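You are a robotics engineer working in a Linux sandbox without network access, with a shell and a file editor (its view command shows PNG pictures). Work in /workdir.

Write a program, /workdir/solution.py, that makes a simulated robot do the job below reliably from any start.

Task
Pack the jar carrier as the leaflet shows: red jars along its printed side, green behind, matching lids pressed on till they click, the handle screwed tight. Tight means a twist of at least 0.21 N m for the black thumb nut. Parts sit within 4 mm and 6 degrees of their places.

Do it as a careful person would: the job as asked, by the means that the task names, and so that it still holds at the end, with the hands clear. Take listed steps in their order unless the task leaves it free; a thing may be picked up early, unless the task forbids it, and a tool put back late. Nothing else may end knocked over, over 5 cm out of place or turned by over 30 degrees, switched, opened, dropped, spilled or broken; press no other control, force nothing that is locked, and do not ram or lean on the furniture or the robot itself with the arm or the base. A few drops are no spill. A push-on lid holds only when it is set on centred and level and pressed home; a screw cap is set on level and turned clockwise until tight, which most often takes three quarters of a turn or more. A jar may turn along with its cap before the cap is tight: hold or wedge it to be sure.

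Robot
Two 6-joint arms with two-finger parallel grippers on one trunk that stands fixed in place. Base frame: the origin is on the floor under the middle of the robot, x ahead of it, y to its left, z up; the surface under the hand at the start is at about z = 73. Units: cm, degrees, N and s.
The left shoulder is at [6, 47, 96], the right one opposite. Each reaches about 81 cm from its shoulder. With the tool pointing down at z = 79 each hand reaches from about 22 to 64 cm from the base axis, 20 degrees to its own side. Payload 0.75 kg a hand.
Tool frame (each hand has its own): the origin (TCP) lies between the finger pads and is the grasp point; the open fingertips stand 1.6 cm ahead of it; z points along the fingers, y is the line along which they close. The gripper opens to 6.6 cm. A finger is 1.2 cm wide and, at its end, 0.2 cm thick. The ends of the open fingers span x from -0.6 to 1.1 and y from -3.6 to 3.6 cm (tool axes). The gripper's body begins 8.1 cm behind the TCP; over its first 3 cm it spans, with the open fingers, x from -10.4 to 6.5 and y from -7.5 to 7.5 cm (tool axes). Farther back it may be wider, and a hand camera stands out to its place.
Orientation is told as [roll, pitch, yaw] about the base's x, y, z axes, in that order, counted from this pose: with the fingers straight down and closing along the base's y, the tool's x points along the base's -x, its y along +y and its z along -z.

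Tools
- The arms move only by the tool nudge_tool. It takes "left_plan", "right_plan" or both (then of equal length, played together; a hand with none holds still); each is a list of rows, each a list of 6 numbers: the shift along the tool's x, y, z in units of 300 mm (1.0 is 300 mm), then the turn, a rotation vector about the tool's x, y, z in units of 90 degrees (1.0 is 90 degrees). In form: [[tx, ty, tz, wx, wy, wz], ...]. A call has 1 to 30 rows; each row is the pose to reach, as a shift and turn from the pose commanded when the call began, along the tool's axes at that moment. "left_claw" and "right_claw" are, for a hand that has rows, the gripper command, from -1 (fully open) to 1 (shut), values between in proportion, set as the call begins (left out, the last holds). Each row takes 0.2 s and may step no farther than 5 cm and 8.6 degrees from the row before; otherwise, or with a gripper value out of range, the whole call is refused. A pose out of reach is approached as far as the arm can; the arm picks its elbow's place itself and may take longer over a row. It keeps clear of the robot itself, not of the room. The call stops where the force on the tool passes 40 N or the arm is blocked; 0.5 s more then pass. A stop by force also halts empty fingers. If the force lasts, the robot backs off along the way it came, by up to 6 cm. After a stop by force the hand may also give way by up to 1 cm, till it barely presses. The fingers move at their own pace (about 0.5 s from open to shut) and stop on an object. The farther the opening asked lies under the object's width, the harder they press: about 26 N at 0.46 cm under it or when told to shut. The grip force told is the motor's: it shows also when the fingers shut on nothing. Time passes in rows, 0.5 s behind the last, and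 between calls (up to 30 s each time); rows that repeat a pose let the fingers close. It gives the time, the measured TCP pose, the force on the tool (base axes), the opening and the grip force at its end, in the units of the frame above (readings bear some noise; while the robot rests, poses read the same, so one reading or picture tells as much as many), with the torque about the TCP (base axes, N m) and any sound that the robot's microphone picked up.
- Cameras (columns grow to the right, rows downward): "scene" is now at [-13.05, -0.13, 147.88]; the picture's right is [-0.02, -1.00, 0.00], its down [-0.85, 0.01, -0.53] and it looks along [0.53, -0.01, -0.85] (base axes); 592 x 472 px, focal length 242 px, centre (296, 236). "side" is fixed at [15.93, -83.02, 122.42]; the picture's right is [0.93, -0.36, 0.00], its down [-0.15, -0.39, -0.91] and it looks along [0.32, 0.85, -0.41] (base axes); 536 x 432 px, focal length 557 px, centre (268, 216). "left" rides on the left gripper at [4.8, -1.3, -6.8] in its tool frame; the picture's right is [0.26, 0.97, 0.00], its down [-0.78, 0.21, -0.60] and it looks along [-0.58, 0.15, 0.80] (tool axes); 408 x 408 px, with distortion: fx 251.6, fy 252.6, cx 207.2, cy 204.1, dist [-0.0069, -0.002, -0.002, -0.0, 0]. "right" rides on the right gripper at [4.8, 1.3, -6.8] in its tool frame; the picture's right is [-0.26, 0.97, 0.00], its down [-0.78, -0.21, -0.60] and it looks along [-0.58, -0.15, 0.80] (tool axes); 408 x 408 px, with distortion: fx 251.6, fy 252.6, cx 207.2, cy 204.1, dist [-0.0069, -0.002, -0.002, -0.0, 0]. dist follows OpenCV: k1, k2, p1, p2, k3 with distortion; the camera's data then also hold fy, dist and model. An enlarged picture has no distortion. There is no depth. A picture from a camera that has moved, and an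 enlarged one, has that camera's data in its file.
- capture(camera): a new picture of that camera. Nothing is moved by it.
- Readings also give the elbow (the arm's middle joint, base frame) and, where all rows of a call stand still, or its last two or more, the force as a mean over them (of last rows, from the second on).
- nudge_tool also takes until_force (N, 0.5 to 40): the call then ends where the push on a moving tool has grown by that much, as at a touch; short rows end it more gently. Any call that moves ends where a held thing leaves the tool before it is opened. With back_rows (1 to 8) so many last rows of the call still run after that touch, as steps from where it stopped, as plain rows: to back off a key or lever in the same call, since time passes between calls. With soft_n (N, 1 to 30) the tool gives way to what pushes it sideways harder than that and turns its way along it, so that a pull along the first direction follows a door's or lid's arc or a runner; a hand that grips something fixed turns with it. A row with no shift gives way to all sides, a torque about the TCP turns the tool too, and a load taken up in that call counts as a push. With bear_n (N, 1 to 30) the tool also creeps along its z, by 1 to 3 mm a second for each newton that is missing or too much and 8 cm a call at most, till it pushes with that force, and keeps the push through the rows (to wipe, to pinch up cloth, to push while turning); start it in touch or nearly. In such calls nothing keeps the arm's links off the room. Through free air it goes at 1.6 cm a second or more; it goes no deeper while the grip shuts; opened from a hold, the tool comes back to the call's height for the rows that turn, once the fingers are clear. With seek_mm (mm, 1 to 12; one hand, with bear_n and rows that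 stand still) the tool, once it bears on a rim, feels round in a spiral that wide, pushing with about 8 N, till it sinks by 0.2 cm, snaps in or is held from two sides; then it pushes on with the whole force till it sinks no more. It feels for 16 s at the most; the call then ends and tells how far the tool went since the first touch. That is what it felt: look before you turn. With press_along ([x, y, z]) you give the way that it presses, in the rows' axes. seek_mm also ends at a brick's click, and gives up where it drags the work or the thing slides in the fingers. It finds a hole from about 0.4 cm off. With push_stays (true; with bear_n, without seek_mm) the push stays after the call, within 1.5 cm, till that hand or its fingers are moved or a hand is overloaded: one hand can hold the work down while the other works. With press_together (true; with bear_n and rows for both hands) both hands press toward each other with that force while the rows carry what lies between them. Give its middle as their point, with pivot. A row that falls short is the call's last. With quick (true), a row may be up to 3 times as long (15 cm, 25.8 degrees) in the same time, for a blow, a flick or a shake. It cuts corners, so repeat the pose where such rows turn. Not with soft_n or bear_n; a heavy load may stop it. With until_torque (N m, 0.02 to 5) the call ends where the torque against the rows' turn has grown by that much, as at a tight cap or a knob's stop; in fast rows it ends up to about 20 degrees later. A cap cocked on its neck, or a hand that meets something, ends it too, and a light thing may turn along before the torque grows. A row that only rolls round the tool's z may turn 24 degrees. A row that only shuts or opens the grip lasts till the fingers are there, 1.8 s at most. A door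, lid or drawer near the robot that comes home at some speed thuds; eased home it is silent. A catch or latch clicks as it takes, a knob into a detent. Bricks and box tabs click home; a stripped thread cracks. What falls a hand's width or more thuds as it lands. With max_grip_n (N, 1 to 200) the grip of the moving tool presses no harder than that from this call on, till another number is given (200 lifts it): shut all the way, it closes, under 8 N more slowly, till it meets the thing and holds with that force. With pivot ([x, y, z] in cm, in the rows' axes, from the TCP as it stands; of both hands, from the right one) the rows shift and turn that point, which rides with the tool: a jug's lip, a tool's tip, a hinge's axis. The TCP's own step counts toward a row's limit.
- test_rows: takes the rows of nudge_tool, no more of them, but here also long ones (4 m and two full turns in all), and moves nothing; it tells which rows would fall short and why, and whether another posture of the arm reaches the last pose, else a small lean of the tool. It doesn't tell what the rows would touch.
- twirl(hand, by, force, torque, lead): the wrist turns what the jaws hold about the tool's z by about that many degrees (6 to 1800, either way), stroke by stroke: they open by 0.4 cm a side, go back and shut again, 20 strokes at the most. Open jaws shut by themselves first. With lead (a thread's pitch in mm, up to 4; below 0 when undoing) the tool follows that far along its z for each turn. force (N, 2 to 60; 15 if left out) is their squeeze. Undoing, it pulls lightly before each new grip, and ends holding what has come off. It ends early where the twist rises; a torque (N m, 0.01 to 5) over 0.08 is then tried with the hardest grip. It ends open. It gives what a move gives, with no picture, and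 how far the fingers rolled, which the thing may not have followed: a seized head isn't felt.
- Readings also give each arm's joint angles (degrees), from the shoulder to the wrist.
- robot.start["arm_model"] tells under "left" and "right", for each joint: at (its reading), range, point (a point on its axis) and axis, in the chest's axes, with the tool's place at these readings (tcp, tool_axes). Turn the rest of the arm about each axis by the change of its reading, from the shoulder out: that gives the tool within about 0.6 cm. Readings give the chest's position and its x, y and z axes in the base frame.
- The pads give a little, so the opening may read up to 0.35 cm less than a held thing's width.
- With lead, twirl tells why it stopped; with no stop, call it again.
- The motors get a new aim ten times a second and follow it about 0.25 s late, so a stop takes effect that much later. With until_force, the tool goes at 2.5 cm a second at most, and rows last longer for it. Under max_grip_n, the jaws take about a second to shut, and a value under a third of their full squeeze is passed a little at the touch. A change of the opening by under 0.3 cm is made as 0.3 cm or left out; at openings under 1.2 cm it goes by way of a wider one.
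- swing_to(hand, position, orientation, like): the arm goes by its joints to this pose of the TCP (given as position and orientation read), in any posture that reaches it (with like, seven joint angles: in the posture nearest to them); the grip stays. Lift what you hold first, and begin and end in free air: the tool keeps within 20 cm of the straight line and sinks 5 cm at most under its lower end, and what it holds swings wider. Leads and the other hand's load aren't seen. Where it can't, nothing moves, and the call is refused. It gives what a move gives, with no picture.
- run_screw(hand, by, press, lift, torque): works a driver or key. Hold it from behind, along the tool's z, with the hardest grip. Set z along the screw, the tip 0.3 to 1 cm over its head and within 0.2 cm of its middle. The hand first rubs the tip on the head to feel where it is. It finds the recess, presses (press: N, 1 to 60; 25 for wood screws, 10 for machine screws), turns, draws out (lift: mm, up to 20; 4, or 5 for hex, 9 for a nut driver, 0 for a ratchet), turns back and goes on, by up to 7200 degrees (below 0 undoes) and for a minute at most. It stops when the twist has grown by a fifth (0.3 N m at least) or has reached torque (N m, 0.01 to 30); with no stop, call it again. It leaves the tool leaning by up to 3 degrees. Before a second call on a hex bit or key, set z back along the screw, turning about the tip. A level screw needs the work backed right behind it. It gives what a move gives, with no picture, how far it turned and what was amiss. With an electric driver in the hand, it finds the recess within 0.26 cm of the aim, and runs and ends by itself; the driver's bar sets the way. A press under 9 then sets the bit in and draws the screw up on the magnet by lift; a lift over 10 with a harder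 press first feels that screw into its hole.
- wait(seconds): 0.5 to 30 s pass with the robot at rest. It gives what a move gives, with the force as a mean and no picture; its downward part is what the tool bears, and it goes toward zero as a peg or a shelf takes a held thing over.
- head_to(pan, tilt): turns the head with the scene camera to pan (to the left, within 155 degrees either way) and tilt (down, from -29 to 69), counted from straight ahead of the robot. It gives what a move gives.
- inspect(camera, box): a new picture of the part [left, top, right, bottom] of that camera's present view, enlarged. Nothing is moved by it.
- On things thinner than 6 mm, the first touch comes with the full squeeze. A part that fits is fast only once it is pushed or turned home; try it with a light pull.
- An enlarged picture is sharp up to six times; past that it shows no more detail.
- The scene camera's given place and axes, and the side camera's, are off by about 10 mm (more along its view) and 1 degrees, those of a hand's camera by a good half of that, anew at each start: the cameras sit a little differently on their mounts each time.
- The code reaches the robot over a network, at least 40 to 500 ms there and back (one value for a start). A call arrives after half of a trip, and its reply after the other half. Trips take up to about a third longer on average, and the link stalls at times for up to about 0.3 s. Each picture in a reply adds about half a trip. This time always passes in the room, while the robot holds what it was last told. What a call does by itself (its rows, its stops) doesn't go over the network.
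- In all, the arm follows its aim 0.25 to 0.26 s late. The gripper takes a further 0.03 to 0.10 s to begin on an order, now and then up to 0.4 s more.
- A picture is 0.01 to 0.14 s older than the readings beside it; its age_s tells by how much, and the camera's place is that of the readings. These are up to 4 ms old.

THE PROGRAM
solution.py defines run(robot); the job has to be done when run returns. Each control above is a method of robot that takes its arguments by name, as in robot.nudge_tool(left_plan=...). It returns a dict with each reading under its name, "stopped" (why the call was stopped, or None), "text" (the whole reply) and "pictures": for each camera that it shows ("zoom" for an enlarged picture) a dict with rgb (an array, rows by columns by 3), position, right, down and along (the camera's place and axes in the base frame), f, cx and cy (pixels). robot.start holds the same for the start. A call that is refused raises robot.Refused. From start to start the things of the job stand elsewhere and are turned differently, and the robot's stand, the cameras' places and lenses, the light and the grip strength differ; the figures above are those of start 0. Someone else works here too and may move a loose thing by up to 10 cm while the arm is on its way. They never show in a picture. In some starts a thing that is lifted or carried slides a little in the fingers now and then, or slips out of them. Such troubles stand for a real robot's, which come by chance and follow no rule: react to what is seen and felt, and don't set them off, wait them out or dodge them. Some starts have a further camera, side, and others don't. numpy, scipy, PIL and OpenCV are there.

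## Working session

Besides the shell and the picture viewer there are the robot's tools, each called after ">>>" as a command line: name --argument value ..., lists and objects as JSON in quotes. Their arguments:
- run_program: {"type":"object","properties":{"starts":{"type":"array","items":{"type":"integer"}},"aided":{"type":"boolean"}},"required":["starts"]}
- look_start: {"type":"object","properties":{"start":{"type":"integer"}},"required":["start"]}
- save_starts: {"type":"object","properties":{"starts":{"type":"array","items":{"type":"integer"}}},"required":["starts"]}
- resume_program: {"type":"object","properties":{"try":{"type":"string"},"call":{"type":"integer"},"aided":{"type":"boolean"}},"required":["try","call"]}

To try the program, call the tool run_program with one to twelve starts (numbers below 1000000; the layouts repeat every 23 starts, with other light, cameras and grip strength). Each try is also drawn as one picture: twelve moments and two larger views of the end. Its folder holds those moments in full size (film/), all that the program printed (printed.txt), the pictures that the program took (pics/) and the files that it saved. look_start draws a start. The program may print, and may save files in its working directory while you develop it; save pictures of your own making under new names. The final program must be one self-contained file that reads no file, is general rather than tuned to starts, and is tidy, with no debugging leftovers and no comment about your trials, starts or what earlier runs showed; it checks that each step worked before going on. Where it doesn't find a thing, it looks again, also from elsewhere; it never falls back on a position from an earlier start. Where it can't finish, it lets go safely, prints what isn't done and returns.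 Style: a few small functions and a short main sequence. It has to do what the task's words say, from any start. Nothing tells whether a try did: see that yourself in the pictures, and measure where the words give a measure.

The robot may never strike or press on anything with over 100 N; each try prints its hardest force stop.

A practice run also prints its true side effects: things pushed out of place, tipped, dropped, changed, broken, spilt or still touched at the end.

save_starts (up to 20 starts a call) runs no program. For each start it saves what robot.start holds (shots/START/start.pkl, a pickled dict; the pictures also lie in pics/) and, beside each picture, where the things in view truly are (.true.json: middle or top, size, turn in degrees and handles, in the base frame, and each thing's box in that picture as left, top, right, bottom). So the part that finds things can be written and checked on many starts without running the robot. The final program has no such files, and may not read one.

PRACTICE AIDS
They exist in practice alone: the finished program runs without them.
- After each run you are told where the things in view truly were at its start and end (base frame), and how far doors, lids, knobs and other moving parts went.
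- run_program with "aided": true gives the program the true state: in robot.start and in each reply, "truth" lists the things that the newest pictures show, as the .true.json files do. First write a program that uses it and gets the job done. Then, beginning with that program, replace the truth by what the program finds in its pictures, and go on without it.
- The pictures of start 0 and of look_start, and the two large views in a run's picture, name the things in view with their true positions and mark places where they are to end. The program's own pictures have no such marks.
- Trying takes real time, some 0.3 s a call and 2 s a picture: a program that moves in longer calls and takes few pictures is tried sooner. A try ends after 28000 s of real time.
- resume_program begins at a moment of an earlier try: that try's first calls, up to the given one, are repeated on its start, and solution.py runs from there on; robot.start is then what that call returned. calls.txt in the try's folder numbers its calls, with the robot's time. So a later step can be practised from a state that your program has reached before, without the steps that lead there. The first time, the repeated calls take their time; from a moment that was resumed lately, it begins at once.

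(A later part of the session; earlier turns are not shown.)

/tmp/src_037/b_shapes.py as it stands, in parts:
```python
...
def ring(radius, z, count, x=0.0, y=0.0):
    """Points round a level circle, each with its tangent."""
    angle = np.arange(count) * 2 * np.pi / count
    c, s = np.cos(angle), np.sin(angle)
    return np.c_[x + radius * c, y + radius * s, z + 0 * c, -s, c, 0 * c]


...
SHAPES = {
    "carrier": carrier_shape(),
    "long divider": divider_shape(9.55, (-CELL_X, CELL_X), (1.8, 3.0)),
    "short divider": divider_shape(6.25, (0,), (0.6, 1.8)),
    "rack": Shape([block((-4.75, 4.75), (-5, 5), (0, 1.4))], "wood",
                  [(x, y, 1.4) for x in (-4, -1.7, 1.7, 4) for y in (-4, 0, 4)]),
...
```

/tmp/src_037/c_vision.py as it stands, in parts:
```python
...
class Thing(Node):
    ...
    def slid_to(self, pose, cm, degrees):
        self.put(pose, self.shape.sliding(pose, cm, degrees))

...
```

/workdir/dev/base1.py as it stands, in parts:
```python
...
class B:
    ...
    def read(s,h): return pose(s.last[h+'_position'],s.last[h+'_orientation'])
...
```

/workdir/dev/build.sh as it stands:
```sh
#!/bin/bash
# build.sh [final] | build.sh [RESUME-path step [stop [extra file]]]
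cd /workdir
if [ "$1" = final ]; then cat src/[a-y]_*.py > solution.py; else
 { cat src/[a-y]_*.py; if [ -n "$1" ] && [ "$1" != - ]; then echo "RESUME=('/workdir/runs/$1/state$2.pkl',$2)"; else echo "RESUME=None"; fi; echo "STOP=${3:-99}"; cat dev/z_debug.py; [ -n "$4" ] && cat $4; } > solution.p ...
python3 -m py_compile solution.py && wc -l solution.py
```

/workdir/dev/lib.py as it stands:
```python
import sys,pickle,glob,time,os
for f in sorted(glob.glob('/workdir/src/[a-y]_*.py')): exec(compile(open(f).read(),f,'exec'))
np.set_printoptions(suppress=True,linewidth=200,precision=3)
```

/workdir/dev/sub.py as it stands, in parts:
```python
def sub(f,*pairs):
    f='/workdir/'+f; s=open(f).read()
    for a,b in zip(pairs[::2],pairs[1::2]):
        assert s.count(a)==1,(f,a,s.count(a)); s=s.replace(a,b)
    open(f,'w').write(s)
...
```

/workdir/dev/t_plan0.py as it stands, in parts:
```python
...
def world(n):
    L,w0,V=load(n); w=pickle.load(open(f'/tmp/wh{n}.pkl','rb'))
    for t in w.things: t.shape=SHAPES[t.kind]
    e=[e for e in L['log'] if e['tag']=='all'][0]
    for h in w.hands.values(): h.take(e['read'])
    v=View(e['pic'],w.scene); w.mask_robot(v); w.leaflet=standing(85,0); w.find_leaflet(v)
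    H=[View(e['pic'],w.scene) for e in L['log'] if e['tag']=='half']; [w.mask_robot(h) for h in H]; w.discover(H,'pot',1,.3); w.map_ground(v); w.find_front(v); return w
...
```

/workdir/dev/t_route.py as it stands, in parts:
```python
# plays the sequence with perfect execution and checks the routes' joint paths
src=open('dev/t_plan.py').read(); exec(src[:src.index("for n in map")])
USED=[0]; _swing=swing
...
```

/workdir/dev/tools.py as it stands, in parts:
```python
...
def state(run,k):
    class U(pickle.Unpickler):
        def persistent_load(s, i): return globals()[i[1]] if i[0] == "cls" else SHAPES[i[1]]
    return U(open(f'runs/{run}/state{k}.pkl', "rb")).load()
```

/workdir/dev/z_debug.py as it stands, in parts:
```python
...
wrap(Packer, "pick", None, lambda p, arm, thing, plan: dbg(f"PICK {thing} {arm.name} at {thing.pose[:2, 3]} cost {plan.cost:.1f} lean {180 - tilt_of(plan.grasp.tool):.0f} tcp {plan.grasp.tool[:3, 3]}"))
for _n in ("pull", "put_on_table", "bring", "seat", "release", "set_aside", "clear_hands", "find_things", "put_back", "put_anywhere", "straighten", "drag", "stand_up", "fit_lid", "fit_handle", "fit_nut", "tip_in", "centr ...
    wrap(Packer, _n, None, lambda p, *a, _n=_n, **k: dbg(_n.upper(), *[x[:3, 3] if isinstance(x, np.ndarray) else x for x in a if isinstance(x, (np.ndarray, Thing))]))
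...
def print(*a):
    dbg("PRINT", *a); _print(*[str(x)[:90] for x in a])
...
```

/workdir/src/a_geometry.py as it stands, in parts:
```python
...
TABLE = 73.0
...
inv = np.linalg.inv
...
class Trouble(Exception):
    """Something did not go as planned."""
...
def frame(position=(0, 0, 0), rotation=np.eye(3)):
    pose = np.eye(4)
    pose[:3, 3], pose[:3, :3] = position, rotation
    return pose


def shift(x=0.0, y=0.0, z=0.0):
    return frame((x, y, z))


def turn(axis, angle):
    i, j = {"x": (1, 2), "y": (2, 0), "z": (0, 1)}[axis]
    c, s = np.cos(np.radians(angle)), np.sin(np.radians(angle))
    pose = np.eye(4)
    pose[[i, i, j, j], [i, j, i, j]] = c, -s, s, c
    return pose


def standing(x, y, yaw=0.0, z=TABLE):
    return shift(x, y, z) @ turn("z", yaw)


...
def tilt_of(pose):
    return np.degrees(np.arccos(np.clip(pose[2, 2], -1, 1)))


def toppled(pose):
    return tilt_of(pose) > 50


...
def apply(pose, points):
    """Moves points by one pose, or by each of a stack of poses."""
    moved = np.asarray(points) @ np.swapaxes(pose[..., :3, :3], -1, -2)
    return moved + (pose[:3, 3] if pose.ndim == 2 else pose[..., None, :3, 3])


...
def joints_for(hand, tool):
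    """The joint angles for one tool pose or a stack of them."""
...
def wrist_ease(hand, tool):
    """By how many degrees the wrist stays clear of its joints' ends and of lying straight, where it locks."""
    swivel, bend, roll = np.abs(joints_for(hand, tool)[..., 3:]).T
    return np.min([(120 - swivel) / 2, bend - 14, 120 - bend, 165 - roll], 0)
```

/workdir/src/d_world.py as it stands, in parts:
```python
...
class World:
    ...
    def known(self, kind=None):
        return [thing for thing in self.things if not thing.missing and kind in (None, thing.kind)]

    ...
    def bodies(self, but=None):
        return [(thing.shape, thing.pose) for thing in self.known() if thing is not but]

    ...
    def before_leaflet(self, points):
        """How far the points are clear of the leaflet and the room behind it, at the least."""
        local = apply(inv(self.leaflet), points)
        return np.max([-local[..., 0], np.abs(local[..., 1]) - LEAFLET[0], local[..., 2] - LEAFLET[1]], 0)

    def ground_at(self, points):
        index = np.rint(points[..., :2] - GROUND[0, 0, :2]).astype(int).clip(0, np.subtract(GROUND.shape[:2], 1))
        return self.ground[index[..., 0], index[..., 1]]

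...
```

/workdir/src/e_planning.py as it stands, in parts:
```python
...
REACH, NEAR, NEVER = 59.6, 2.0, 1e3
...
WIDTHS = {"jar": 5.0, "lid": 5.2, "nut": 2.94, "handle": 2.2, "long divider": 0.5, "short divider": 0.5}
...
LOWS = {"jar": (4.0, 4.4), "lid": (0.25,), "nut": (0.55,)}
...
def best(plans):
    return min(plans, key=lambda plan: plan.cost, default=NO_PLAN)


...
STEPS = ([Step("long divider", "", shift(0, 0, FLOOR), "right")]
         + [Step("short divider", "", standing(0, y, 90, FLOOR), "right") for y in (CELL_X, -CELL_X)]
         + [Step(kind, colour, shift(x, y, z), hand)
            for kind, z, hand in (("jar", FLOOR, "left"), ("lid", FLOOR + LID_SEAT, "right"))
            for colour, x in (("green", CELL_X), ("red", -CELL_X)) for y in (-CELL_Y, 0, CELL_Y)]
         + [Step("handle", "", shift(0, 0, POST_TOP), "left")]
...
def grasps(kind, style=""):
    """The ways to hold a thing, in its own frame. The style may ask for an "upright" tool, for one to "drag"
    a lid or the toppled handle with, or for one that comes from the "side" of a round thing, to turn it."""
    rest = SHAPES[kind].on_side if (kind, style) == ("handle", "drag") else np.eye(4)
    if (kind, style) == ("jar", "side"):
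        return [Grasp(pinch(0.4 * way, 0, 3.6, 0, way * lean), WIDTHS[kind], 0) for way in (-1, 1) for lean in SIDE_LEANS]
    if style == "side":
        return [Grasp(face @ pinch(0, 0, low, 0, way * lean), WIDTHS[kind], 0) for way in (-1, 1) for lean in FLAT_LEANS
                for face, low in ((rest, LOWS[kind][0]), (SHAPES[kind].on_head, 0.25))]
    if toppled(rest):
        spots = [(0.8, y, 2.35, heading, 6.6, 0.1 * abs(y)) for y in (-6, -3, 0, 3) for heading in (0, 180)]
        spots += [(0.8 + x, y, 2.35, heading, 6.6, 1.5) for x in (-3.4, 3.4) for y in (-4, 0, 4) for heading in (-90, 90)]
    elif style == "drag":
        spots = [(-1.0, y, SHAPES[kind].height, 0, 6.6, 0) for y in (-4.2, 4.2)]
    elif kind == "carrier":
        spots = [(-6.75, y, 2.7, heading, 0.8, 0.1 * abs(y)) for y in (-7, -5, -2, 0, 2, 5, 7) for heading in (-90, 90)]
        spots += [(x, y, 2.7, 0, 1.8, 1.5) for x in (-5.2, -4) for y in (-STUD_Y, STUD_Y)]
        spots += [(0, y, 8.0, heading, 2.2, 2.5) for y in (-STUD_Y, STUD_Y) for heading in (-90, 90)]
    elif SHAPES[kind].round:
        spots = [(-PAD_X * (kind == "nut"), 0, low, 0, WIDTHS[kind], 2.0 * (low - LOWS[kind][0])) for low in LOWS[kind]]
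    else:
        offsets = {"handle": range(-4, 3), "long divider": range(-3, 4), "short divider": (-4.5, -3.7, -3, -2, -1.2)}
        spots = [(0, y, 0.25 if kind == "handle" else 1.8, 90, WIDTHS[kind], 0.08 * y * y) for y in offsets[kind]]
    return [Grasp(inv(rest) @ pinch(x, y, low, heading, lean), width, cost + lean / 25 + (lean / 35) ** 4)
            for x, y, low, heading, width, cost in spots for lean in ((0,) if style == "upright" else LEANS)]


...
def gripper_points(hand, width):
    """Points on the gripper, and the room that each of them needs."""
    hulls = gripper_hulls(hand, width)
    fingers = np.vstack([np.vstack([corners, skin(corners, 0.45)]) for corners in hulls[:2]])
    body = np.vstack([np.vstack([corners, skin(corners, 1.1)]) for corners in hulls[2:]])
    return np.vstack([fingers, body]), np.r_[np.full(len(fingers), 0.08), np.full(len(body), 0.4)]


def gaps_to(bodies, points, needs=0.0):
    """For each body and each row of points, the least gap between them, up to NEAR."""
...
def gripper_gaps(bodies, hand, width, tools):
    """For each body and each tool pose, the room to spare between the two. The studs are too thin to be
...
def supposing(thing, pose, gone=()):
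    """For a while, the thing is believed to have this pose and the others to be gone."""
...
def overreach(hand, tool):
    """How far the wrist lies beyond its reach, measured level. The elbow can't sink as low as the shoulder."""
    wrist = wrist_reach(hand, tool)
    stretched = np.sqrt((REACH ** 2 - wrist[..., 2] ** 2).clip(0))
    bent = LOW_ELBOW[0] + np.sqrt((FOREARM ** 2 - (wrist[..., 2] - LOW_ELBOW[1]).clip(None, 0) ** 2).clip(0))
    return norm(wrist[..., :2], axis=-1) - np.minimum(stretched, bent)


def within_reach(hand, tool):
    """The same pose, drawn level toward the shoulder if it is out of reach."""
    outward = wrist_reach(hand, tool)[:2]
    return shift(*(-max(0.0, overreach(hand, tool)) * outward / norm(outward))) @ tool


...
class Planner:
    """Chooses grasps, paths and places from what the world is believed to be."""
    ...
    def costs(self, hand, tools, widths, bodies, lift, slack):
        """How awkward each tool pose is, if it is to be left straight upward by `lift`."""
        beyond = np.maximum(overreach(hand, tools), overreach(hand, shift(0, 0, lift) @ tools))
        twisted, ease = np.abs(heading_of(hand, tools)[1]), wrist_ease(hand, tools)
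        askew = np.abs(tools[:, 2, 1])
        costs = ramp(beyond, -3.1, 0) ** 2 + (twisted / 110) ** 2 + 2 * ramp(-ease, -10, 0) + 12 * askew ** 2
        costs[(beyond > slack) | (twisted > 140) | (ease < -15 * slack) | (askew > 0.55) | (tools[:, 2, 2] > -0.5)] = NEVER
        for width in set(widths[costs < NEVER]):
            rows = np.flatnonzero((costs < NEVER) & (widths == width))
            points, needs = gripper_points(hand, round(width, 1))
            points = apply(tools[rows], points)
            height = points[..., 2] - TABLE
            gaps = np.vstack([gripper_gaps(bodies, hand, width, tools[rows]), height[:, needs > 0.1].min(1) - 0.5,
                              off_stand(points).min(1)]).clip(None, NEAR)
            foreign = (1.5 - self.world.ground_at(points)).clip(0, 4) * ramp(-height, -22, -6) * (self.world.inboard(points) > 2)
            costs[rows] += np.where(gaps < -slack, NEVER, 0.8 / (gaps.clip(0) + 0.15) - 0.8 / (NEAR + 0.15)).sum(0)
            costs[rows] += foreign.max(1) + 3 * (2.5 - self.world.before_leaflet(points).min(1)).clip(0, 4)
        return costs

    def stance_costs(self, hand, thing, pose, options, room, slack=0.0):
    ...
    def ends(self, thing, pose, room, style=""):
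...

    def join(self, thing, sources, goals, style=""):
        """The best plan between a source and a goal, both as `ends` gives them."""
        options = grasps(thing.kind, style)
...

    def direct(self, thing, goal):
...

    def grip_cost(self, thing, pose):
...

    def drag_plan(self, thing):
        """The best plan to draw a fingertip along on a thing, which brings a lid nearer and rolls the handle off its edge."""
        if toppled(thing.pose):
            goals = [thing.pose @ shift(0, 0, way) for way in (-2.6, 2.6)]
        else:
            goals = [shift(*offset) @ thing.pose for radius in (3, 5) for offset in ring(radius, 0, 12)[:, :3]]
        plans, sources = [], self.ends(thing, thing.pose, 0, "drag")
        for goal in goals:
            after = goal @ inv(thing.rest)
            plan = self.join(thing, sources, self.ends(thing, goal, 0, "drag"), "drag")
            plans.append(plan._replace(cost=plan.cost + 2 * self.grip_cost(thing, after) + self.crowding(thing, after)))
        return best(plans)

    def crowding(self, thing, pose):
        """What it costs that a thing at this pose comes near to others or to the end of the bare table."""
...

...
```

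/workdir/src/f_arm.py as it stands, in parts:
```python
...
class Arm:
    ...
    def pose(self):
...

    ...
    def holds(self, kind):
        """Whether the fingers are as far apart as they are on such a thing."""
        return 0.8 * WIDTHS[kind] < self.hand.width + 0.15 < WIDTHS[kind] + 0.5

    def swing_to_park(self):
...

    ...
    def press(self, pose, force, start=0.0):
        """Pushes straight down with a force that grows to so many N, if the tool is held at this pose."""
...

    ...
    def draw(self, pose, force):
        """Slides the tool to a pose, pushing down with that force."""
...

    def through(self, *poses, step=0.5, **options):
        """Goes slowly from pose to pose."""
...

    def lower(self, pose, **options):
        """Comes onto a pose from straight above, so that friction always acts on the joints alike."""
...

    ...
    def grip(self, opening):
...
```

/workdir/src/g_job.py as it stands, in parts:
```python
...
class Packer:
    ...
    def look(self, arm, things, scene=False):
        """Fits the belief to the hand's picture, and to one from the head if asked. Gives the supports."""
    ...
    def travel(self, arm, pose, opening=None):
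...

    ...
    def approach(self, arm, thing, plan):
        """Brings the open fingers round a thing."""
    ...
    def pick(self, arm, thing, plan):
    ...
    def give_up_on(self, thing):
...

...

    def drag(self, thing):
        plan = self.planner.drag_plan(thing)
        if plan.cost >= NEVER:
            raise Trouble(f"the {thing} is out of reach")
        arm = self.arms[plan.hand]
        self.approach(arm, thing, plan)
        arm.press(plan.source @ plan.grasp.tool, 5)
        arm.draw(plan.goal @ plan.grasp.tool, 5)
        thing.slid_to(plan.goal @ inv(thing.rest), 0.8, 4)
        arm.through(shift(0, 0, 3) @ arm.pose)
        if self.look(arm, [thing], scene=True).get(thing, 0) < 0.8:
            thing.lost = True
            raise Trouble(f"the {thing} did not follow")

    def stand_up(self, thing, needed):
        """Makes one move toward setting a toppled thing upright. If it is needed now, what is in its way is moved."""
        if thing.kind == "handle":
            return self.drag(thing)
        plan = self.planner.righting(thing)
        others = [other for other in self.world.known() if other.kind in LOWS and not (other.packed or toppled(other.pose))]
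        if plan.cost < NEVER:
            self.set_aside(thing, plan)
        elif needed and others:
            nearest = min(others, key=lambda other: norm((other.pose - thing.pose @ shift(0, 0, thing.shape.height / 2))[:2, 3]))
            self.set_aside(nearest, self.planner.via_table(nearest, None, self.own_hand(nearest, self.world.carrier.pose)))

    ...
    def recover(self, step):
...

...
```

```bash
cd /workdir; export OMP_NUM_THREADS=1 OPENBLAS_NUM_THREADS=1; python3 - <<'E'
exec(open('/workdir/dev/sub.py').read())
sub('src/e_planning.py',
'''    """The ways to hold a thing, in its own frame. The style may ask for an "upright" tool, for one to "drag"
    a lid or the toppled handle with, or for one that comes from the "side" of a round thing, to turn it."""
    rest = SHAPES[kind].on_side if (kind, style) == ("handle", "drag") else np.eye(4)
''','''    """The ways to hold a thing, in its own frame. The style may ask for an "upright" tool, for one to "drag"
    a lid with, or for one that comes from the "side" of a thing, to turn it over."""
    rest = SHAPES[kind].on_side if (kind, style) == ("handle", "side") else np.eye(4)
''',
'''    if style == "side":
''','''    if style == "side" and SHAPES[kind].round:
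''',
'''for face, low in ((rest, LOWS''','''for face, low in ((np.eye(4), LOWS''',
'''    if toppled(rest):
        spots = [(0.8, y, 2.35, heading, 6.6, 0.1 * abs(y)) for y in (-6, -3, 0, 3) for heading in (0, 180)]
        spots += [(0.8 + x, y, 2.35, heading, 6.6, 1.5) for x in (-3.4, 3.4) for y in (-4, 0, 4) for heading in (-90, 90)]
''','''    if style == "side":
        spots = [(0.8, y, 1.1, heading, 1.6, 0.15 * y * y) for y in (-4, -2, 0, 2, 4) for heading in (-90, 90)]
''',
'''        costs[(beyond > slack) | (twisted > 140) | (ease < -15 * slack) | (askew > 0.55) | (tools[:, 2, 2] > -0.5)] = NEVER
''','''        costs[(beyond > slack) | (twisted > 140) | (ease < -15 * slack) | (tools[:, 2, 2] > -0.5)] = NEVER
''',
'''            costs[rows] += foreign.max(1) + 3 * (2.5 - self.world.before_leaflet(points).min(1)).clip(0, 4)
''','''            costs[rows] += foreign.max(1) + 3 * (2.5 - self.world.before_leaflet(points).min(1)).clip(0, 4)
            costs[rows] += NEVER * (askew[rows] > 0.3) * (height.min(1) < 0.2)
''',
'''    def drag_plan(self, thing):
        """The best plan to draw a fingertip along on a thing, which brings a lid nearer and rolls the handle off its edge."""
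        if toppled(thing.pose):
            goals = [thing.pose @ shift(0, 0, way) for way in (-2.6, 2.6)]
        else:
            goals = [shift(*offset) @ thing.pose for radius in (3, 5) for offset in ring(radius, 0, 12)[:, :3]]
        plans, sources = [], self.ends(thing, thing.pose, 0, "drag")
        for goal in goals:
            after = goal @ inv(thing.rest)
            plan = self.join(thing, sources, self.ends(thing, goal, 0, "drag"), "drag")
            plans.append(plan._replace(cost=plan.cost + 2 * self.grip_cost(thing, after) + self.crowding(thing, after)))
        return best(plans)
''','''    def left_at(self, plan, thing, pose):
        """The plan, with what it costs to take the thing on from this pose."""
        return plan._replace(cost=plan.cost + 2 * self.grip_cost(thing, pose) + self.crowding(thing, pose))

    def dragging(self, lid):
        """The best plan to draw a lid nearer with a fingertip."""
        goals = [shift(*offset) @ lid.pose for radius in (3, 5) for offset in ring(radius, 0, 12)[:, :3]]
        sources = self.ends(lid, lid.pose, 0, "drag")
        return best(self.left_at(self.join(lid, sources, self.ends(lid, goal, 0, "drag"), "drag"), lid, goal) for goal in goals)

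    def tipping(self, handle):
        """The best plan to tilt the handle off its edge, and the pose into which it will fall from there."""
        plans, sources, rest = [], self.ends(handle, handle.pose, 1.4, "side"), handle.rest
        for across, along, way in itertools.product((-10, -5, 0, 5, 10), (-5, 0, 5), (-1, 1)):
            edge = handle.pose @ inv(rest) @ shift(across, along)
            goal = edge @ shift(0, 0, 0.5) @ turn("y", 48 * way) @ shift(-0.8 - 0.8 * way) @ rest
            with supposing(handle, goal, [handle]):
                plan = self.join(handle, sources, self.ends(handle, goal, 1.0, "side"), "side")
            plans.append((self.left_at(plan, handle, edge @ shift(1.1 * way)), edge @ shift(1.1 * way)))
        return min(plans, key=lambda pair: pair[0].cost)
''')
sub('src/f_arm.py','return 0.8 * WIDTHS[kind] <','return 0.7 * WIDTHS[kind] <')
sub('src/g_job.py',
'''    def drag(self, thing):
        plan = self.planner.drag_plan(thing)
        if plan.cost >= NEVER:
            raise Trouble(f"the {thing} is out of reach")
        arm = self.arms[plan.hand]
        self.approach(arm, thing, plan)
        arm.press(plan.source @ plan.grasp.tool, 5)
        arm.draw(plan.goal @ plan.grasp.tool, 5)
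        thing.slid_to(plan.goal @ inv(thing.rest), 0.8, 4)
        arm.through(shift(0, 0, 3) @ arm.pose)
        if self.look(arm, [thing], scene=True).get(thing, 0) < 0.8:
            thing.lost = True
            raise Trouble(f"the {thing} did not follow")
''','''    def expect(self, arm, thing, pose):
        """Looks whether a thing that was pushed or let fall lies about this pose."""
        thing.slid_to(pose, 0.8, 4)
        if self.look(arm, [thing], scene=True).get(thing, 0) < 0.8:
            thing.lost = True
            raise Trouble(f"the {thing} did not follow")

    def drag(self, lid):
        plan = self.planner.dragging(lid)
        if plan.cost >= NEVER:
            raise Trouble(f"the {lid} is out of reach")
        arm = self.arms[plan.hand]
        self.approach(arm, lid, plan)
        arm.press(plan.source @ plan.grasp.tool, 5)
        arm.draw(plan.goal @ plan.grasp.tool, 5)
        arm.through(shift(0, 0, 3) @ arm.pose)
        self.expect(arm, lid, plan.goal)

    def lay_flat(self, handle):
        """Tilts the handle off its edge, and draws the fingers from under it."""
        plan, flat = self.planner.tipping(handle)
        if plan.cost >= NEVER:
            raise Trouble("there is no room to turn the handle over")
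        arm, tool = self.arms[plan.hand], plan.goal @ plan.grasp.tool
        self.pick(arm, handle, plan)
        self.travel(arm, within_reach(arm.name, shift(0, 0, 3) @ tool))
        self.look(arm, [handle], scene=True)
        arm.lower(tool, free=False)
        arm.load, handle.holder = None, None
        handle.slid_to(flat, 0.8, 4)
        arm.grip(arm.hand.width + 1.0)
        arm.through(tool @ shift(0, 0, -3), shift(0, 0, 3) @ tool @ shift(0, 0, -4))
        self.expect(arm, handle, flat)
''',
'''            return self.drag(thing)
        plan = self.planner.righting''','''            return self.lay_flat(thing)
        plan = self.planner.righting''')
sub('dev/t_plan.py','drag_plan','dragging')
sub('dev/z_debug.py','"drag", "stand_up"','"drag", "lay_flat", "stand_up"')
E
grep -n "drag_plan" src/*.py dev/*.py | cut -c1-80; cat > dev/x_recover.py <<'E'
_resumed = resumed
def resumed(p, k):
    for a in p.arms.values(): a.load = None; a.swing_to_park()
    p.recover(STEPS[k]); _resumed(p, k)
E
cat > dev/t_tip.py <<'E'
exec(open('dev/tools.py').read())
w=state('039_start21',15)['world']; p=Planner(w); h=w.known('handle')[0]
for x,y,yaw in ((51,26.5,-95),(51,26.5,85),(50,18,-70),(58,22,-120),(44,22,-30),(56,12,0),(40,20,-90)):
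    h.slid_to(standing(x,y,yaw)@h.shape.on_side,.1,1); t0=time.time(); plan,flat=p.tipping(h)
    if plan.hand is None: print(x,y,yaw,'none'); continue
    T=plan.goal@plan.grasp.tool; S=plan.source@plan.grasp.tool
    print(x,y,yaw,round(plan.cost,1),plan.hand,'src',S[:3,3],joints_for(plan.hand,S).round(),'goal',T[:3,3],T[:3,2],joints_for(plan.hand,T).round(),'flat',flat[:2,3],'low',apply(T,gripper_points(plan.hand,2.6)[0])[:,2].min().round(2),round(time.time()-t0,1))
E
timeout 500 python3 dev/t_tip.py
```

```text
dev/t_upset.py:29:            t0=time.time(); p=Planner(w); plan=p.righting(t) i
51 26.5 -95 13.7 left src [51.08 25.69 75.7 ] [-25. -34.  69.  -0.  55. -20.] goal [50.406 17.991 75.901] [-0.065 -0.74  -0.669] [-17. -29.  74. -64.  54.  32.] flat [50.224 17.634] low 73.7 3.7
51 26.5 85 14.1 left src [51.219 27.284 75.7  ] [-24. -35.  71.  -0.  54. -19.] goal [50.406 17.991 75.901] [-0.065 -0.74  -0.669] [-17. -29.  74. -64.  54.  32.] flat [50.224 17.634] low 73.7 3.4
50 18 -70 10.2 left src [50.415 17.3   75.7  ] [-34. -28.  56.  -0.  61. -54.] goal [42.525 24.356 75.901] [-0.254  0.698 -0.669] [-41. -16.  46.  21. 103. -65.] flat [42.258 24.653] low 73.7 5.2
58 22 -120 11.3 left src [57.73  21.232 75.7  ] [-26. -17.  35.  -0.  72.   4.] goal [49.535 17.039 75.901] [-0.372 -0.644 -0.669] [-19. -19.  53. -49.  75.  33.] flat [49.22  16.792] low 73.7 2.8
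44 22 -30 13.5 left src [44.618 21.47  75.7  ] [-33. -39.  80.  -0.  49.  87.] goal [36.539 26.135 75.901] [-0.644  0.372 -0.669] [-33. -23.  61.  -2. 100.  88.] flat [36.292 26.45 ] low 73.7 7.1
56 12 0 13.7 left src [56.8   13.991 75.772] [-31. -12.  25.  -7.  73.  61.] goal [54.475 18.991 75.949] [ 0.736 -0.139 -0.663] [-37. -35.  90. 117.  22. -54.] flat [54.9 17. ] low 73.7 3.1
40 20 -90 12.0 left src [40.15 19.2  75.7 ] [-39. -42.  87.   0.  46. -39.] goal [45.15  16.471 75.901] [ 0.    -0.743 -0.669] [-22. -36.  90. -77.  45.  41.] flat [45.  16.1] low 73.7 4.6
```

```bash
cd /workdir; export OMP_NUM_THREADS=1 OPENBLAS_NUM_THREADS=1; dev/build.sh - 0 99; python3 dev/smoke.py 9; dev/build.sh 039_start21 15 99 dev/x_recover.py
```

```text
2481 solution.py
The carrier is packed.
calls 498 sim 492.0 real 60
2485 solution.py
```

>>> resume_program --try "039_start21" --call 661

```text
start 21: the program ran to its end; ended at 1539 s after 109 calls; force stops 0; side effects: pc handle on the floor; picture: runs/040_start21/film.png
truly, at the start (base frame, cm): jar carrier middle [51.1, -7.1, 80.5], turned -95.0 degrees; long divider middle [44.6, -34.8, 75.4], turned -109.0 degrees; short divider middle [38.0, -32.6, 75.4], turned -109.0 degrees; short divider middle [41.3, -33.7, 75.4], turned -109.0 degrees; smooth paste jar middle [43.5, 11.3, 76.4], turned -79.0 degrees; smooth paste jar middle [51.8, 10.1, 76.4], turned -99.0 degrees; smooth paste jar middle [61.3, 10.4, 76.4], turned -89.0 degrees; crunchy paste jar middle [45.3, 20.5, 76.4], turned -102.0 degrees; crunchy paste jar middle [55.2, 18.7, 76.4], turned -88.0 degrees; crunchy paste jar middle [69.8, 16.0, 76.4], turned 27.0 degrees; carrier handle middle [51.7, 26.5, 73.8], turned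 0.0 degrees; red jar lid middle [53.7, -24.4, 73.7], turned -95.0 degrees; red jar lid middle [53.5, -32.6, 73.7], turned -96.0 degrees; red jar lid middle [52.8, -41.7, 73.7], turned -90.0 degrees; green jar lid middle [62.2, -24.0, 73.7], turned -95.0 degrees; green jar lid middle [61.4, -32.3, 73.7], turned -87.0 degrees
truly, at the end (base frame, cm): jar carrier middle [40.9, -2.2, 80.5], turned -91.0 degrees; long divider middle [40.9, -2.2, 75.6], turned -91.0 degrees; short divider middle [41.0, 1.1, 75.6], turned 179.0 degrees; short divider middle [40.8, -5.5, 75.6], turned 179.0 degrees; smooth paste jar middle [37.8, -2.2, 77.2], turned -110.0 degrees; smooth paste jar middle [37.6, -9.0, 77.2], turned -100.0 degrees; smooth paste jar middle [37.9, 4.4, 77.2], turned -79.0 degrees; crunchy paste jar middle [44.3, -2.3, 77.2], turned -103.0 degrees; crunchy paste jar middle [44.2, -8.8, 77.2], turned -167.0 degrees; crunchy paste jar middle [44.3, 4.4, 77.2], turned 72.0 degrees; carrier handle middle [6.0, 30.5, 3.6], turned 58.0 degrees; red jar lid middle [37.8, -2.2, 80.3], turned -39.0 degrees; red jar lid middle [37.6, -9.0, 80.3], turned -142.0 degrees; red jar lid middle [37.9, 4.4, 80.3], turned 14.0 degrees; green jar lid middle [44.3, -2.3, 80.3], turned -37.0 degrees; green jar lid middle [44.2, -8.8, 80.3], turned -178.0 degrees
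Looking again: no loose handle is to be seen
Looking again: no loose handle is to be seen
Looking again: no loose handle is to be seen
Looking again: no loose handle is to be seen
Looking again: no loose handle is to be seen
Looking again: no loose handle is to be seen
Looking again: no loose handle is to be seen
<run_path>.Trouble: the handle could not be packed
calls 756 sim 1539.0 real 631
```

```bash
cd /workdir; head -40 runs/040_start21/log.txt | cut -c1-220; head -5 runs/040_start21/calls.txt; sed -n '659,668p' runs/040_start21/calls.txt; ls runs/040_start21/ | head -40
```

```text
 649 1143.0 CLEAR_HANDS
 650 1144.4    TEXT nudge_tool heard: thud, thud, thud
 650 1144.4  grip l (3.08,) w 3.09 f 0.0 F [0.6, -0.3, -0.3]
 651 1146.0  move l [4] to [ 29.7   38.28 102.21] lean 37 err [-0.1   0.04 -0.04] 0.5 dq [-0.01 -0.47  0.36  0.12 -0.32 -0.34] F [-0.3, 0.7, -2.0] w 3.09
 652 1147.0  move l [1] to [ 30.  38. 100.] lean 40 err [ 0.08 -0.09 -0.38] 0.8 dq [-0.72  0.74 -0.03  0.56 -0.58 -0.4 ] F [1.0, -0.6, 0.6] w 3.09
 652 1147.0 FIND_THINGS
 655 1147.0   look#1 scene mean 0.89 n20 green jar 0.81 d[-0.    0.03  0.  ]; red jar 0.89 d[-0.    0.02  0.  ]; green jar 0.94 d[-0.    0.01  0.  ] LOW handle:0.07
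 655 1147.0   look#2 scene mean 0.93 n19 green jar 0.81 d[-0.  0.  0.]; red jar 0.89 d[-0. -0.  0.]; green jar 0.94 d[-0. -0.  0.] 
 655 1147.0 SURVEY lacking ['handle']
 656 1161.1  move l [6] to [48.15 23.97 94.6 ] lean 0 err [ 0.09  0.25 -0.22] 0.5 dq [ 0.27  0.38 -0.18  0.09  0.32  0.11] F [-3.8, 2.2, -1.1] w 6.58
 657 1161.1   look#3 left mean 0.00 n0  
 657 1161.1   look#4 left mean 0.00 n0 green jar -1.00 d[-0. -0.  0.]; red jar -1.00 d[-0. -0.  0.]; green jar -1.00 d[-0. -0.  0.] 
 657 1161.1 SURVEY lacking ['handle']
 658 1168.7  move l [6] to [ 30.  38. 100.] lean 40 err [-0.03  0.14  0.15] 0.9 dq [ 0.07 -0.7   0.09  0.4  -0.25 -0.1 ] F [2.4, -0.7, 1.0] w 6.58
 659 1171.9  move r [6] to [ 48.15 -23.97  94.6 ] lean 0 err [-0.28  0.09 -0.67] 0.7 dq [ 0.19  0.32  0.77  0.15 -0.44 -0.03] F [-3.8, -2.0, 0.0] w 6.58
 660 1171.9   look#5 right mean 0.69 n2  
 660 1171.9   look#6 right mean 0.82 n2 green jar -1.00 d[-0.01  0.01  0.01]; red jar -1.00 d[-0.01  0.01  0.  ]; green jar -1.00 d[ 0.01 -0.   -0.  ] 
 660 1171.9 SURVEY lacking ['handle']
 661 1180.4  move r [6] to [ 30. -38. 100.] lean 40 err [0.02 0.29 0.33] 1.1 dq [ 1.23 -0.9  -0.06 -0.44 -0.92  0.95] F [2.7, 1.3, 0.5] w 6.58
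 662 1184.2  move l [8] to [40.15 11.97 94.6 ] lean 0 err [ 0.03  0.1  -0.36] 0.5 dq [ 0.18  0.36  0.1  -0.16  0.    0.32] F [-2.4, 2.3, -0.2] w 6.58
 663 1184.2   look#7 left mean 0.76 n7  
 663 1184.2   look#8 left mean 0.77 n7 green jar 0.88 d[-0.   -0.    0.01]; red jar -1.00 d[0.01 0.   0.01]; green jar -1.00 d[ 0.   -0.    0.02] 
 663 1184.2 SURVEY lacking ['handle']
 664 1193.2  move l [8] to [ 30.  38. 100.] lean 40 err [ 0.09 -0.02  0.35] 0.6 dq [-0.12 -0.37 -0.39  0.12  0.05 -0.26] F [1.5, -0.9, 1.1] w 6.58
 665 1196.4  move r [8] to [ 40.15 -11.97  94.6 ] lean 0 err [ 0.16 -0.39 -0.88] 1.0 dq [-0.57  0.64  0.64  0.29 -0.39 -0.36] F [-2.8, -3.9, -1.5] w 6.58
 666 1196.4   look#9 right mean 0.72 n12  
 666 1196.4   look#10 right mean 0.79 n12 green jar 0.88 d[-0.   -0.01  0.04]; red jar 0.75 d[ 0.03 -0.1   0.03]; green jar 0.70 d[-0.03 -0.01  0.05] 
 666 1196.4 SURVEY lacking ['handle']
 666 1196.4 STEP 15  handle
 666 1196.4 PRINT Looking again: no loose handle is to be seen
 666 1196.4 CLEAR_HANDS
 667 1207.6  move r [8] to [ 30. -38. 100.] lean 40 err [0.48 0.09 0.55] 1.0 dq [ 0.5   0.21 -1.12 -0.12 -0.24  0.21] F [2.6, 0.3, -0.1] w 6.58
 667 1207.6 FIND_THINGS
 670 1207.6   look#11 scene mean 0.93 n19 green jar 0.87 d[-0.02  0.01  0.01]; red jar 0.91 d[-0.07  0.09  0.01]; green jar 0.94 d[-0.01  0.02  0.01] 
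 670 1207.6   look#12 scene mean 0.93 n19 green jar 0.85 d[-0.01  0.    0.01]; red jar 0.92 d[-0.01  0.    0.01]; green jar 0.94 d[-0.01  0.    0.01] 
 670 1207.6 SURVEY lacking ['handle']
 671 1220.9  move l [6] to [48.15 23.97 94.6 ] lean 0 err [-0.1   0.2  -0.56] 0.9 dq [ 0.21  0.49  0.3  -0.14  0.1   0.22] F [-3.5, 1.8, -0.1] w 6.58
 672 1220.9   look#13 left mean 0.00 n0  
 672 1220.9   look#14 left mean 0.00 n0 green jar -1.00 d[ 0. -0.  0.]; red jar -1.00 d[ 0. -0.  0.]; green jar -1.00 d[ 0. -0.  0.] 
 672 1220.9 SURVEY lacking ['handle']
1 1.2 s head_to
2 3.9 s swing_to
3 6.3 s swing_to
4 6.4 s capture
5 6.5 s inspect
659 1135.8 s nudge_tool
660 1138.1 s nudge_tool
661 1141.4 s swing_to
662 1142.2 s swing_to
663 1143.0 s swing_to
664 1144.4 s nudge_tool
665 1146.0 s nudge_tool
666 1147.0 s nudge_tool
667 1147.1 s inspect
668 1147.3 s inspect
calls.txt
film
film.png
log.txt
moves.pkl
o001_scene.jpg
o001_scene.pkl
o002_scene.jpg
o002_scene.pkl
o003_left.jpg
o003_left.pkl
o004_left.jpg
o004_left.pkl
o005_right.jpg
o005_right.pkl
o006_right.jpg
o006_right.pkl
o007_left.jpg
o007_left.pkl
o008_left.jpg
o008_left.pkl
o009_right.jpg
o009_right.pkl
o010_right.jpg
o010_right.pkl
o011_scene.jpg
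o011_scene.pkl
o012_scene.jpg
o012_scene.pkl
o013_left.jpg
o013_left.pkl
o014_left.jpg
o014_left.pkl
o015_right.jpg
o015_right.pkl
o016_right.jpg
o016_right.pkl
o017_left.jpg
o017_left.pkl
o018_left.jpg
```

View /workdir/runs/040_start21/film.png

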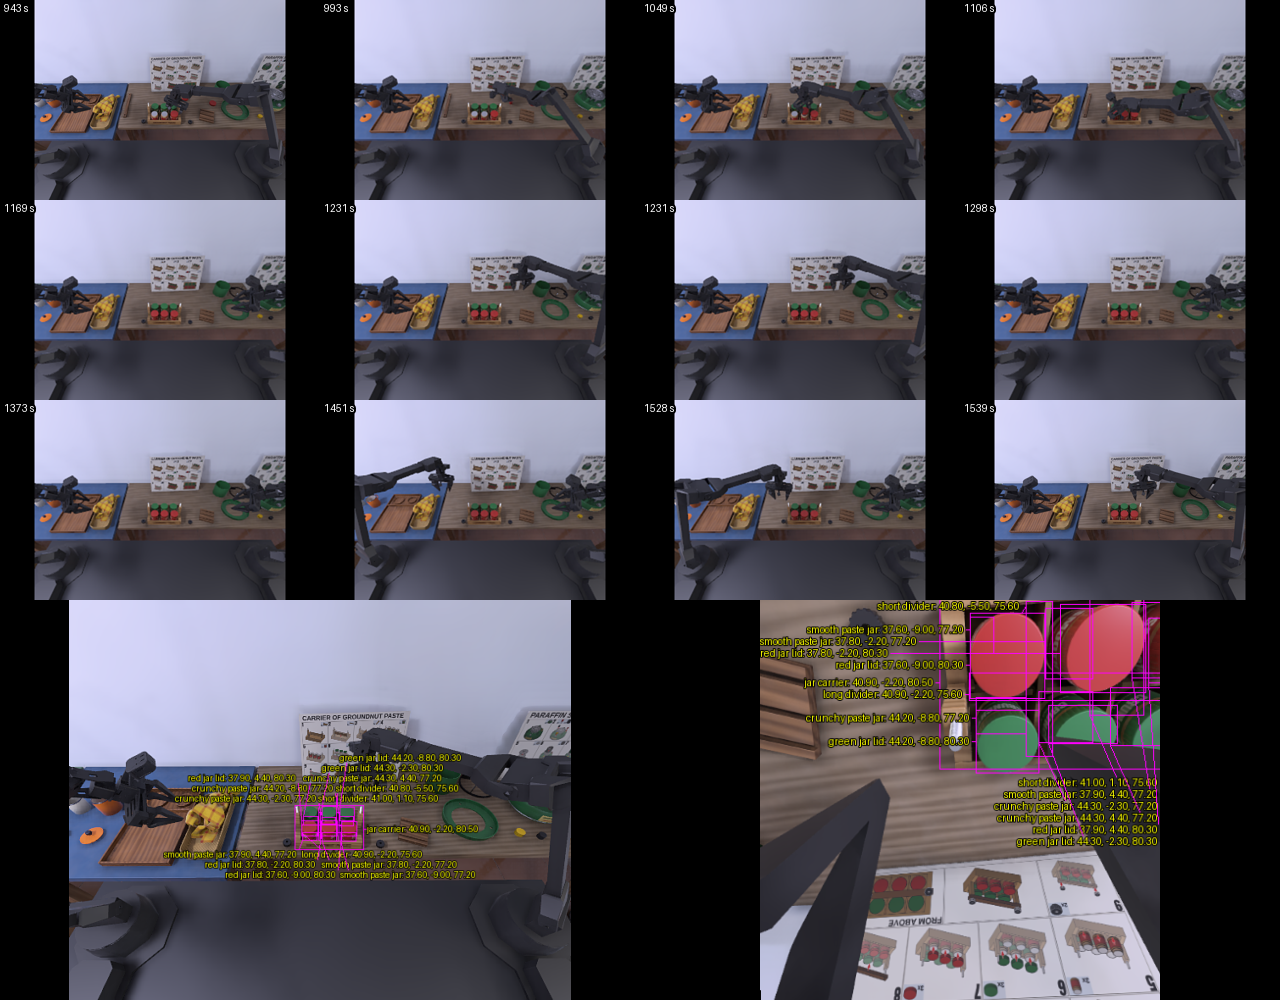

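```bash
cd /workdir; export OMP_NUM_THREADS=1 OPENBLAS_NUM_THREADS=1; cat > dev/x_edge.py <<'E'
_resumed = resumed
def on_edge(p, rng):
    h = p.world.known("handle")[0]; plan = p.planner.direct(h, h.pose); arm = p.arms[plan.hand]; home = h.pose; p.pick(arm, h, plan); found = []
    for _ in range(400):
        goal = shift(*rng.uniform(-5, 5, 2), 5.0) @ home @ turn("z", rng.uniform(-25, 25)) @ turn("y", rng.choice((-76, 76))); T = goal @ inv(h.local)
        pts = apply(T, gripper_points(arm.name, 4.0)[0])
        if (wrist_ease(arm.name, T) > 5 and overreach(arm.name, T) < -2 and pts[:, 2].min() > TABLE + 0.6 and p.world.ground_at(pts).min() > 0.5 and p.world.ground_at(apply(goal, h.shape.skin)).min() > 2
                and gripper_gaps(p.world.bodies(h), arm.name, 4.0, T[None]).min() > 1.5 and gaps_to(p.world.bodies(h), apply(goal, h.shape.skin)[None]).min() > 1.9): break
    else: raise Trouble("no pose")
    p.travel(arm, T); arm.load = None; p.give_up_on(h); arm.grip(3.4); arm.through(T @ shift(0, 0, -4), step=1.5)
def resumed(p, k):
    rng = np.random.default_rng(1)
    for trial in range(3):
        try: on_edge(p, rng)
        except Trouble as t: print("INJECT", t)
        for attempt in range(3):
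            try: p.recover(STEPS[k]); break
            except Trouble as t: print("RECOVER", t)
        print("trial", trial, [round(tilt_of(h.pose)) for h in p.world.known("handle")])
    _resumed(p, k)
E
grep -n "STEP 15" runs/036_start*/log.txt; dev/build.sh 036_start22 15 16 dev/x_edge.py
```

```text
runs/036_start100/log.txt:613: 481 1085.3 STEP 15  handle
runs/036_start101/log.txt:613: 488  926.2 STEP 15  handle
runs/036_start102/log.txt:545: 430  757.9 STEP 15  handle
runs/036_start109/log.txt:630: 498 1095.7 STEP 15  handle
runs/036_start110/log.txt:579: 449  823.9 STEP 15  handle
runs/036_start111/log.txt:649: 519  944.0 STEP 15  handle
runs/036_start20/log.txt:630: 497 1081.1 STEP 15  handle
runs/036_start22/log.txt:620: 482  974.8 STEP 15  handle
runs/036_start94/log.txt:604: 474  844.6 STEP 15  handle
runs/036_start98/log.txt:587: 460  825.4 STEP 15  handle
runs/036_start99/log.txt:622: 496  823.8 STEP 15  handle
2501 solution.py
```

>>> resume_program --try "036_start22" --call 482

```text
start 22: the program ran to its end; ended at 1125 s after 94 calls; force stops 0; side effects: none; picture: runs/041_start22/film.png
truly, at the start (base frame, cm): jar carrier middle [54.4, -0.1, 80.5], turned -89.0 degrees; long divider middle [44.8, -26.5, 75.4], turned -107.0 degrees; short divider middle [38.1, -24.4, 75.4], turned -107.0 degrees; short divider middle [41.5, -25.5, 75.4], turned -107.0 degrees; smooth paste jar middle [42.7, 9.8, 76.4], turned -87.0 degrees; smooth paste jar middle [51.5, 16.1, 76.4], turned -94.0 degrees; smooth paste jar middle [62.8, 17.0, 76.4], turned -97.0 degrees; crunchy paste jar middle [43.2, 20.2, 76.4], turned -57.0 degrees; crunchy paste jar middle [54.5, 24.3, 76.4], turned -89.0 degrees; crunchy paste jar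 middle [64.1, 24.7, 76.4], turned -77.0 degrees; carrier handle middle [51.1, 30.4, 73.8], turned 0.0 degrees; red jar lid middle [54.7, -19.1, 73.7], turned -96.0 degrees; red jar lid middle [54.0, -26.6, 73.7], turned -90.0 degrees; red jar lid middle [54.6, -36.0, 73.7], turned -165.0 degrees; green jar lid middle [63.0, -18.3, 73.7], turned -87.0 degrees; green jar lid middle [70.1, -28.4, 73.7], turned -94.0 degrees
truly, at the end (base frame, cm): jar carrier middle [41.3, -1.0, 80.5], turned -88.0 degrees; long divider middle [41.4, -1.0, 75.6], turned -88.0 degrees; short divider middle [41.3, 2.3, 75.6], turned -179.0 degrees; short divider middle [41.6, -4.3, 75.6], turned -178.0 degrees; smooth paste jar middle [38.3, -1.1, 77.2], turned -99.0 degrees; smooth paste jar middle [38.4, -7.9, 77.2], turned -91.0 degrees; smooth paste jar middle [37.8, 5.5, 77.2], turned -79.0 degrees; crunchy paste jar middle [44.6, -0.9, 77.2], turned -84.0 degrees; crunchy paste jar middle [44.9, -7.5, 77.2], turned -161.0 degrees; crunchy paste jar middle [44.5, 5.7, 77.2], turned -98.0 degrees; carrier handle middle [41.4, -1.0, 85.6], turned -88.0 degrees; red jar lid middle [38.3, -1.1, 80.3], turned -78.0 degrees; red jar lid middle [38.4, -7.9, 80.3], turned -163.0 degrees; red jar lid middle [37.8, 5.5, 80.3], turned -56.0 degrees; green jar lid middle [44.6, -0.9, 80.3], turned -24.0 degrees; green jar lid middle [44.5, 5.7, 80.3], turned -46.0 degrees
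INJECT no pose
trial 0 [0]
INJECT no pose
trial 1 [0]
INJECT no pose
trial 2 [0]
SystemError: STOP
calls 576 sim 1124.8 real 258
```

```bash
cd /workdir; export OMP_NUM_THREADS=1 OPENBLAS_NUM_THREADS=1; sed -i 's/rng.uniform(-5, 5, 2), 5.0)/rng.uniform((-8, -14), (8, 0)), 4.4)/; s/(-76, 76)/(-69, 69)/; s/range(400)/range(1500)/' dev/x_edge.py; cat > /tmp/q.py <<'E'
exec(open('dev/tools.py').read())
w=state('036_start22',15)['world']; p=Planner(w); h=w.known('handle')[0]; plan=p.direct(h,h.pose); rng=np.random.default_rng(1); home=h.pose; name=plan.hand; R=[]
for _ in range(300):
    goal = shift(*rng.uniform((-8, -14), (8, 0)), 4.4) @ home @ turn("z", rng.uniform(-25, 25)) @ turn("y", rng.choice((-69, 69))); T = goal @ inv(home) @ plan.source @ plan.grasp.tool
    pts = apply(T, gripper_points(name, 4.0)[0])
    R.append([wrist_ease(name, T) > 5, overreach(name, T) < -2, pts[:, 2].min() > TABLE + 0.6, w.ground_at(pts).min() > 0.5, w.ground_at(apply(goal, h.shape.skin)).min() > 2, gripper_gaps(w.bodies(h), name, 4.0, T[None]).min() > 1.5, gaps_to(w.bodies(h), apply(goal, h.shape.skin)[None]).min() > 1.9])
R=np.array(R); print(R.mean(0), R.all(1).sum())
E
python3 /tmp/q.py
```

```text
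[0.63  0.46  1.    0.45  0.853 0.64  0.977] 0
```

```bash
cd /workdir; export OMP_NUM_THREADS=1 OPENBLAS_NUM_THREADS=1; sed -i 's/rng.uniform((-8, -14), (8, 0)), 4.4) @ home @ turn("z", rng.uniform(-25, 25))/rng.uniform((-12, -18), (12, 0)), 4.4) @ home @ turn("z", rng.uniform(-100, 100))/; s/range(300)/range(1500)/' dev/x_edge.py /tmp/q.py; sed -i 's/ and p.world.ground_at(pts).min() > 0.5/ and p.world.ground_at(pts[pts[:, 2] < TABLE + 7]).min() > 0/' dev/x_edge.py; sed -i 's/w.ground_at(pts).min() > 0.5/w.ground_at(pts[pts[:, 2] < TABLE + 7]).min() > 0/' /tmp/q.py; python3 /tmp/q.py;  dev/build.sh 036_start22 15 16 dev/x_edge.py
```

```text
[0.365 0.481 1.    0.597 0.516 0.713 0.733] 21
2501 solution.py
```

>>> resume_program --try "036_start22" --call 482

```text
start 22: the program ran to its end; ended at 1150 s after 89 calls; force stops 0; side effects: none; picture: runs/042_start22/film.png
truly, at the start (base frame, cm): jar carrier middle [54.4, -0.1, 80.5], turned -89.0 degrees; long divider middle [44.8, -26.5, 75.4], turned -107.0 degrees; short divider middle [38.1, -24.4, 75.4], turned -107.0 degrees; short divider middle [41.5, -25.5, 75.4], turned -107.0 degrees; smooth paste jar middle [42.7, 9.8, 76.4], turned -87.0 degrees; smooth paste jar middle [51.5, 16.1, 76.4], turned -94.0 degrees; smooth paste jar middle [62.8, 17.0, 76.4], turned -97.0 degrees; crunchy paste jar middle [43.2, 20.2, 76.4], turned -57.0 degrees; crunchy paste jar middle [54.5, 24.3, 76.4], turned -89.0 degrees; crunchy paste jar middle [64.1, 24.7, 76.4], turned -77.0 degrees; carrier handle middle [51.1, 30.4, 73.8], turned 0.0 degrees; red jar lid middle [54.7, -19.1, 73.7], turned -96.0 degrees; red jar lid middle [54.0, -26.6, 73.7], turned -90.0 degrees; red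 jar lid middle [54.6, -36.0, 73.7], turned -165.0 degrees; green jar lid middle [63.0, -18.3, 73.7], turned -87.0 degrees; green jar lid middle [70.1, -28.4, 73.7], turned -94.0 degrees
truly, at the end (base frame, cm): jar carrier middle [41.3, -1.0, 80.5], turned -88.0 degrees; long divider middle [41.4, -1.0, 75.6], turned -88.0 degrees; short divider middle [41.3, 2.3, 75.6], turned -179.0 degrees; short divider middle [41.5, -4.3, 75.6], turned -178.0 degrees; smooth paste jar middle [38.3, -1.1, 77.2], turned -99.0 degrees; smooth paste jar middle [38.4, -7.9, 77.2], turned -91.0 degrees; smooth paste jar middle [37.8, 5.5, 77.2], turned -79.0 degrees; crunchy paste jar middle [44.6, -0.9, 77.2], turned -84.0 degrees; crunchy paste jar middle [44.9, -7.5, 77.2], turned -161.0 degrees; crunchy paste jar middle [44.4, 5.7, 77.2], turned -98.0 degrees; carrier handle middle [41.3, -0.9, 85.6], turned -88.0 degrees; red jar lid middle [38.3, -1.1, 80.3], turned -78.0 degrees; red jar lid middle [38.4, -7.9, 80.3], turned -163.0 degrees; red jar lid middle [37.8, 5.5, 80.3], turned -56.0 degrees; green jar lid middle [44.6, -0.9, 80.3], turned -24.0 degrees; green jar lid middle [44.4, 5.7, 80.3], turned -46.0 degrees
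trial 0 [0]
INJECT a pose was out of reach
trial 1 [0]
trial 2 [0]
SystemError: STOP
calls 571 sim 1149.8 real 270
```

```bash
cd /workdir; grep -nE "TEXT|PRINT|PICK|STEP|STAND_UP|LAY_FLAT|SURVEY" runs/042_start22/log.txt | cut -c1-200; n=$(grep -n "LAY_FLAT" runs/042_start22/log.txt | head -1 | cut -d: -f1); sed -n "$n,$((n+22))p" runs/042_start22/log.txt | cut -c1-215
```

```text
1: 482    0.0 PICK handle left at [50.74 30.87] cost 8.1 lean 0 tcp [0.   0.15 1.85]
13: 493 1001.8    TEXT nudge_tool heard: thud
18: 496 1001.8 SURVEY lacking []
19: 496 1001.8 PRINT trial 0 [0]
20: 496 1001.8 PICK handle left at [35.1  20.61] cost 2.1 lean 0 tcp [0.   0.15 1.85]
28: 504 1032.0    TEXT nudge_tool left hand out of reach, approached as far as the arm can: row 30 (row 30: joint 6 at its end (1 is at the shoulder); short by 0.4 cm and 4.0 degrees)
29: 504 1032.0 PRINT INJECT a pose was out of reach
47: 518 1053.0 SURVEY lacking []
48: 518 1053.0 PRINT trial 1 [0]
49: 518 1053.0 PICK handle left at [34.95 20.55] cost 2.1 lean 0 tcp [0.   0.15 1.85]
67: 534 1081.8 SURVEY lacking []
68: 534 1081.8 PRINT trial 2 [0]
69: 534 1081.8 STEP 15  handle
70: 534 1081.8 PICK handle left at [40.17 22.99] cost 2.8 lean 8 tcp [ 0.   -0.99  1.92]
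116: 571 1149.8 STEP 16  nut
118: 571 1149.8 PRINT SystemError: STOP
119: 571 1149.8 PRINT calls 571 sim 1149.8 real 270sed: -e expression #1, char 1: unknown command: ','
```

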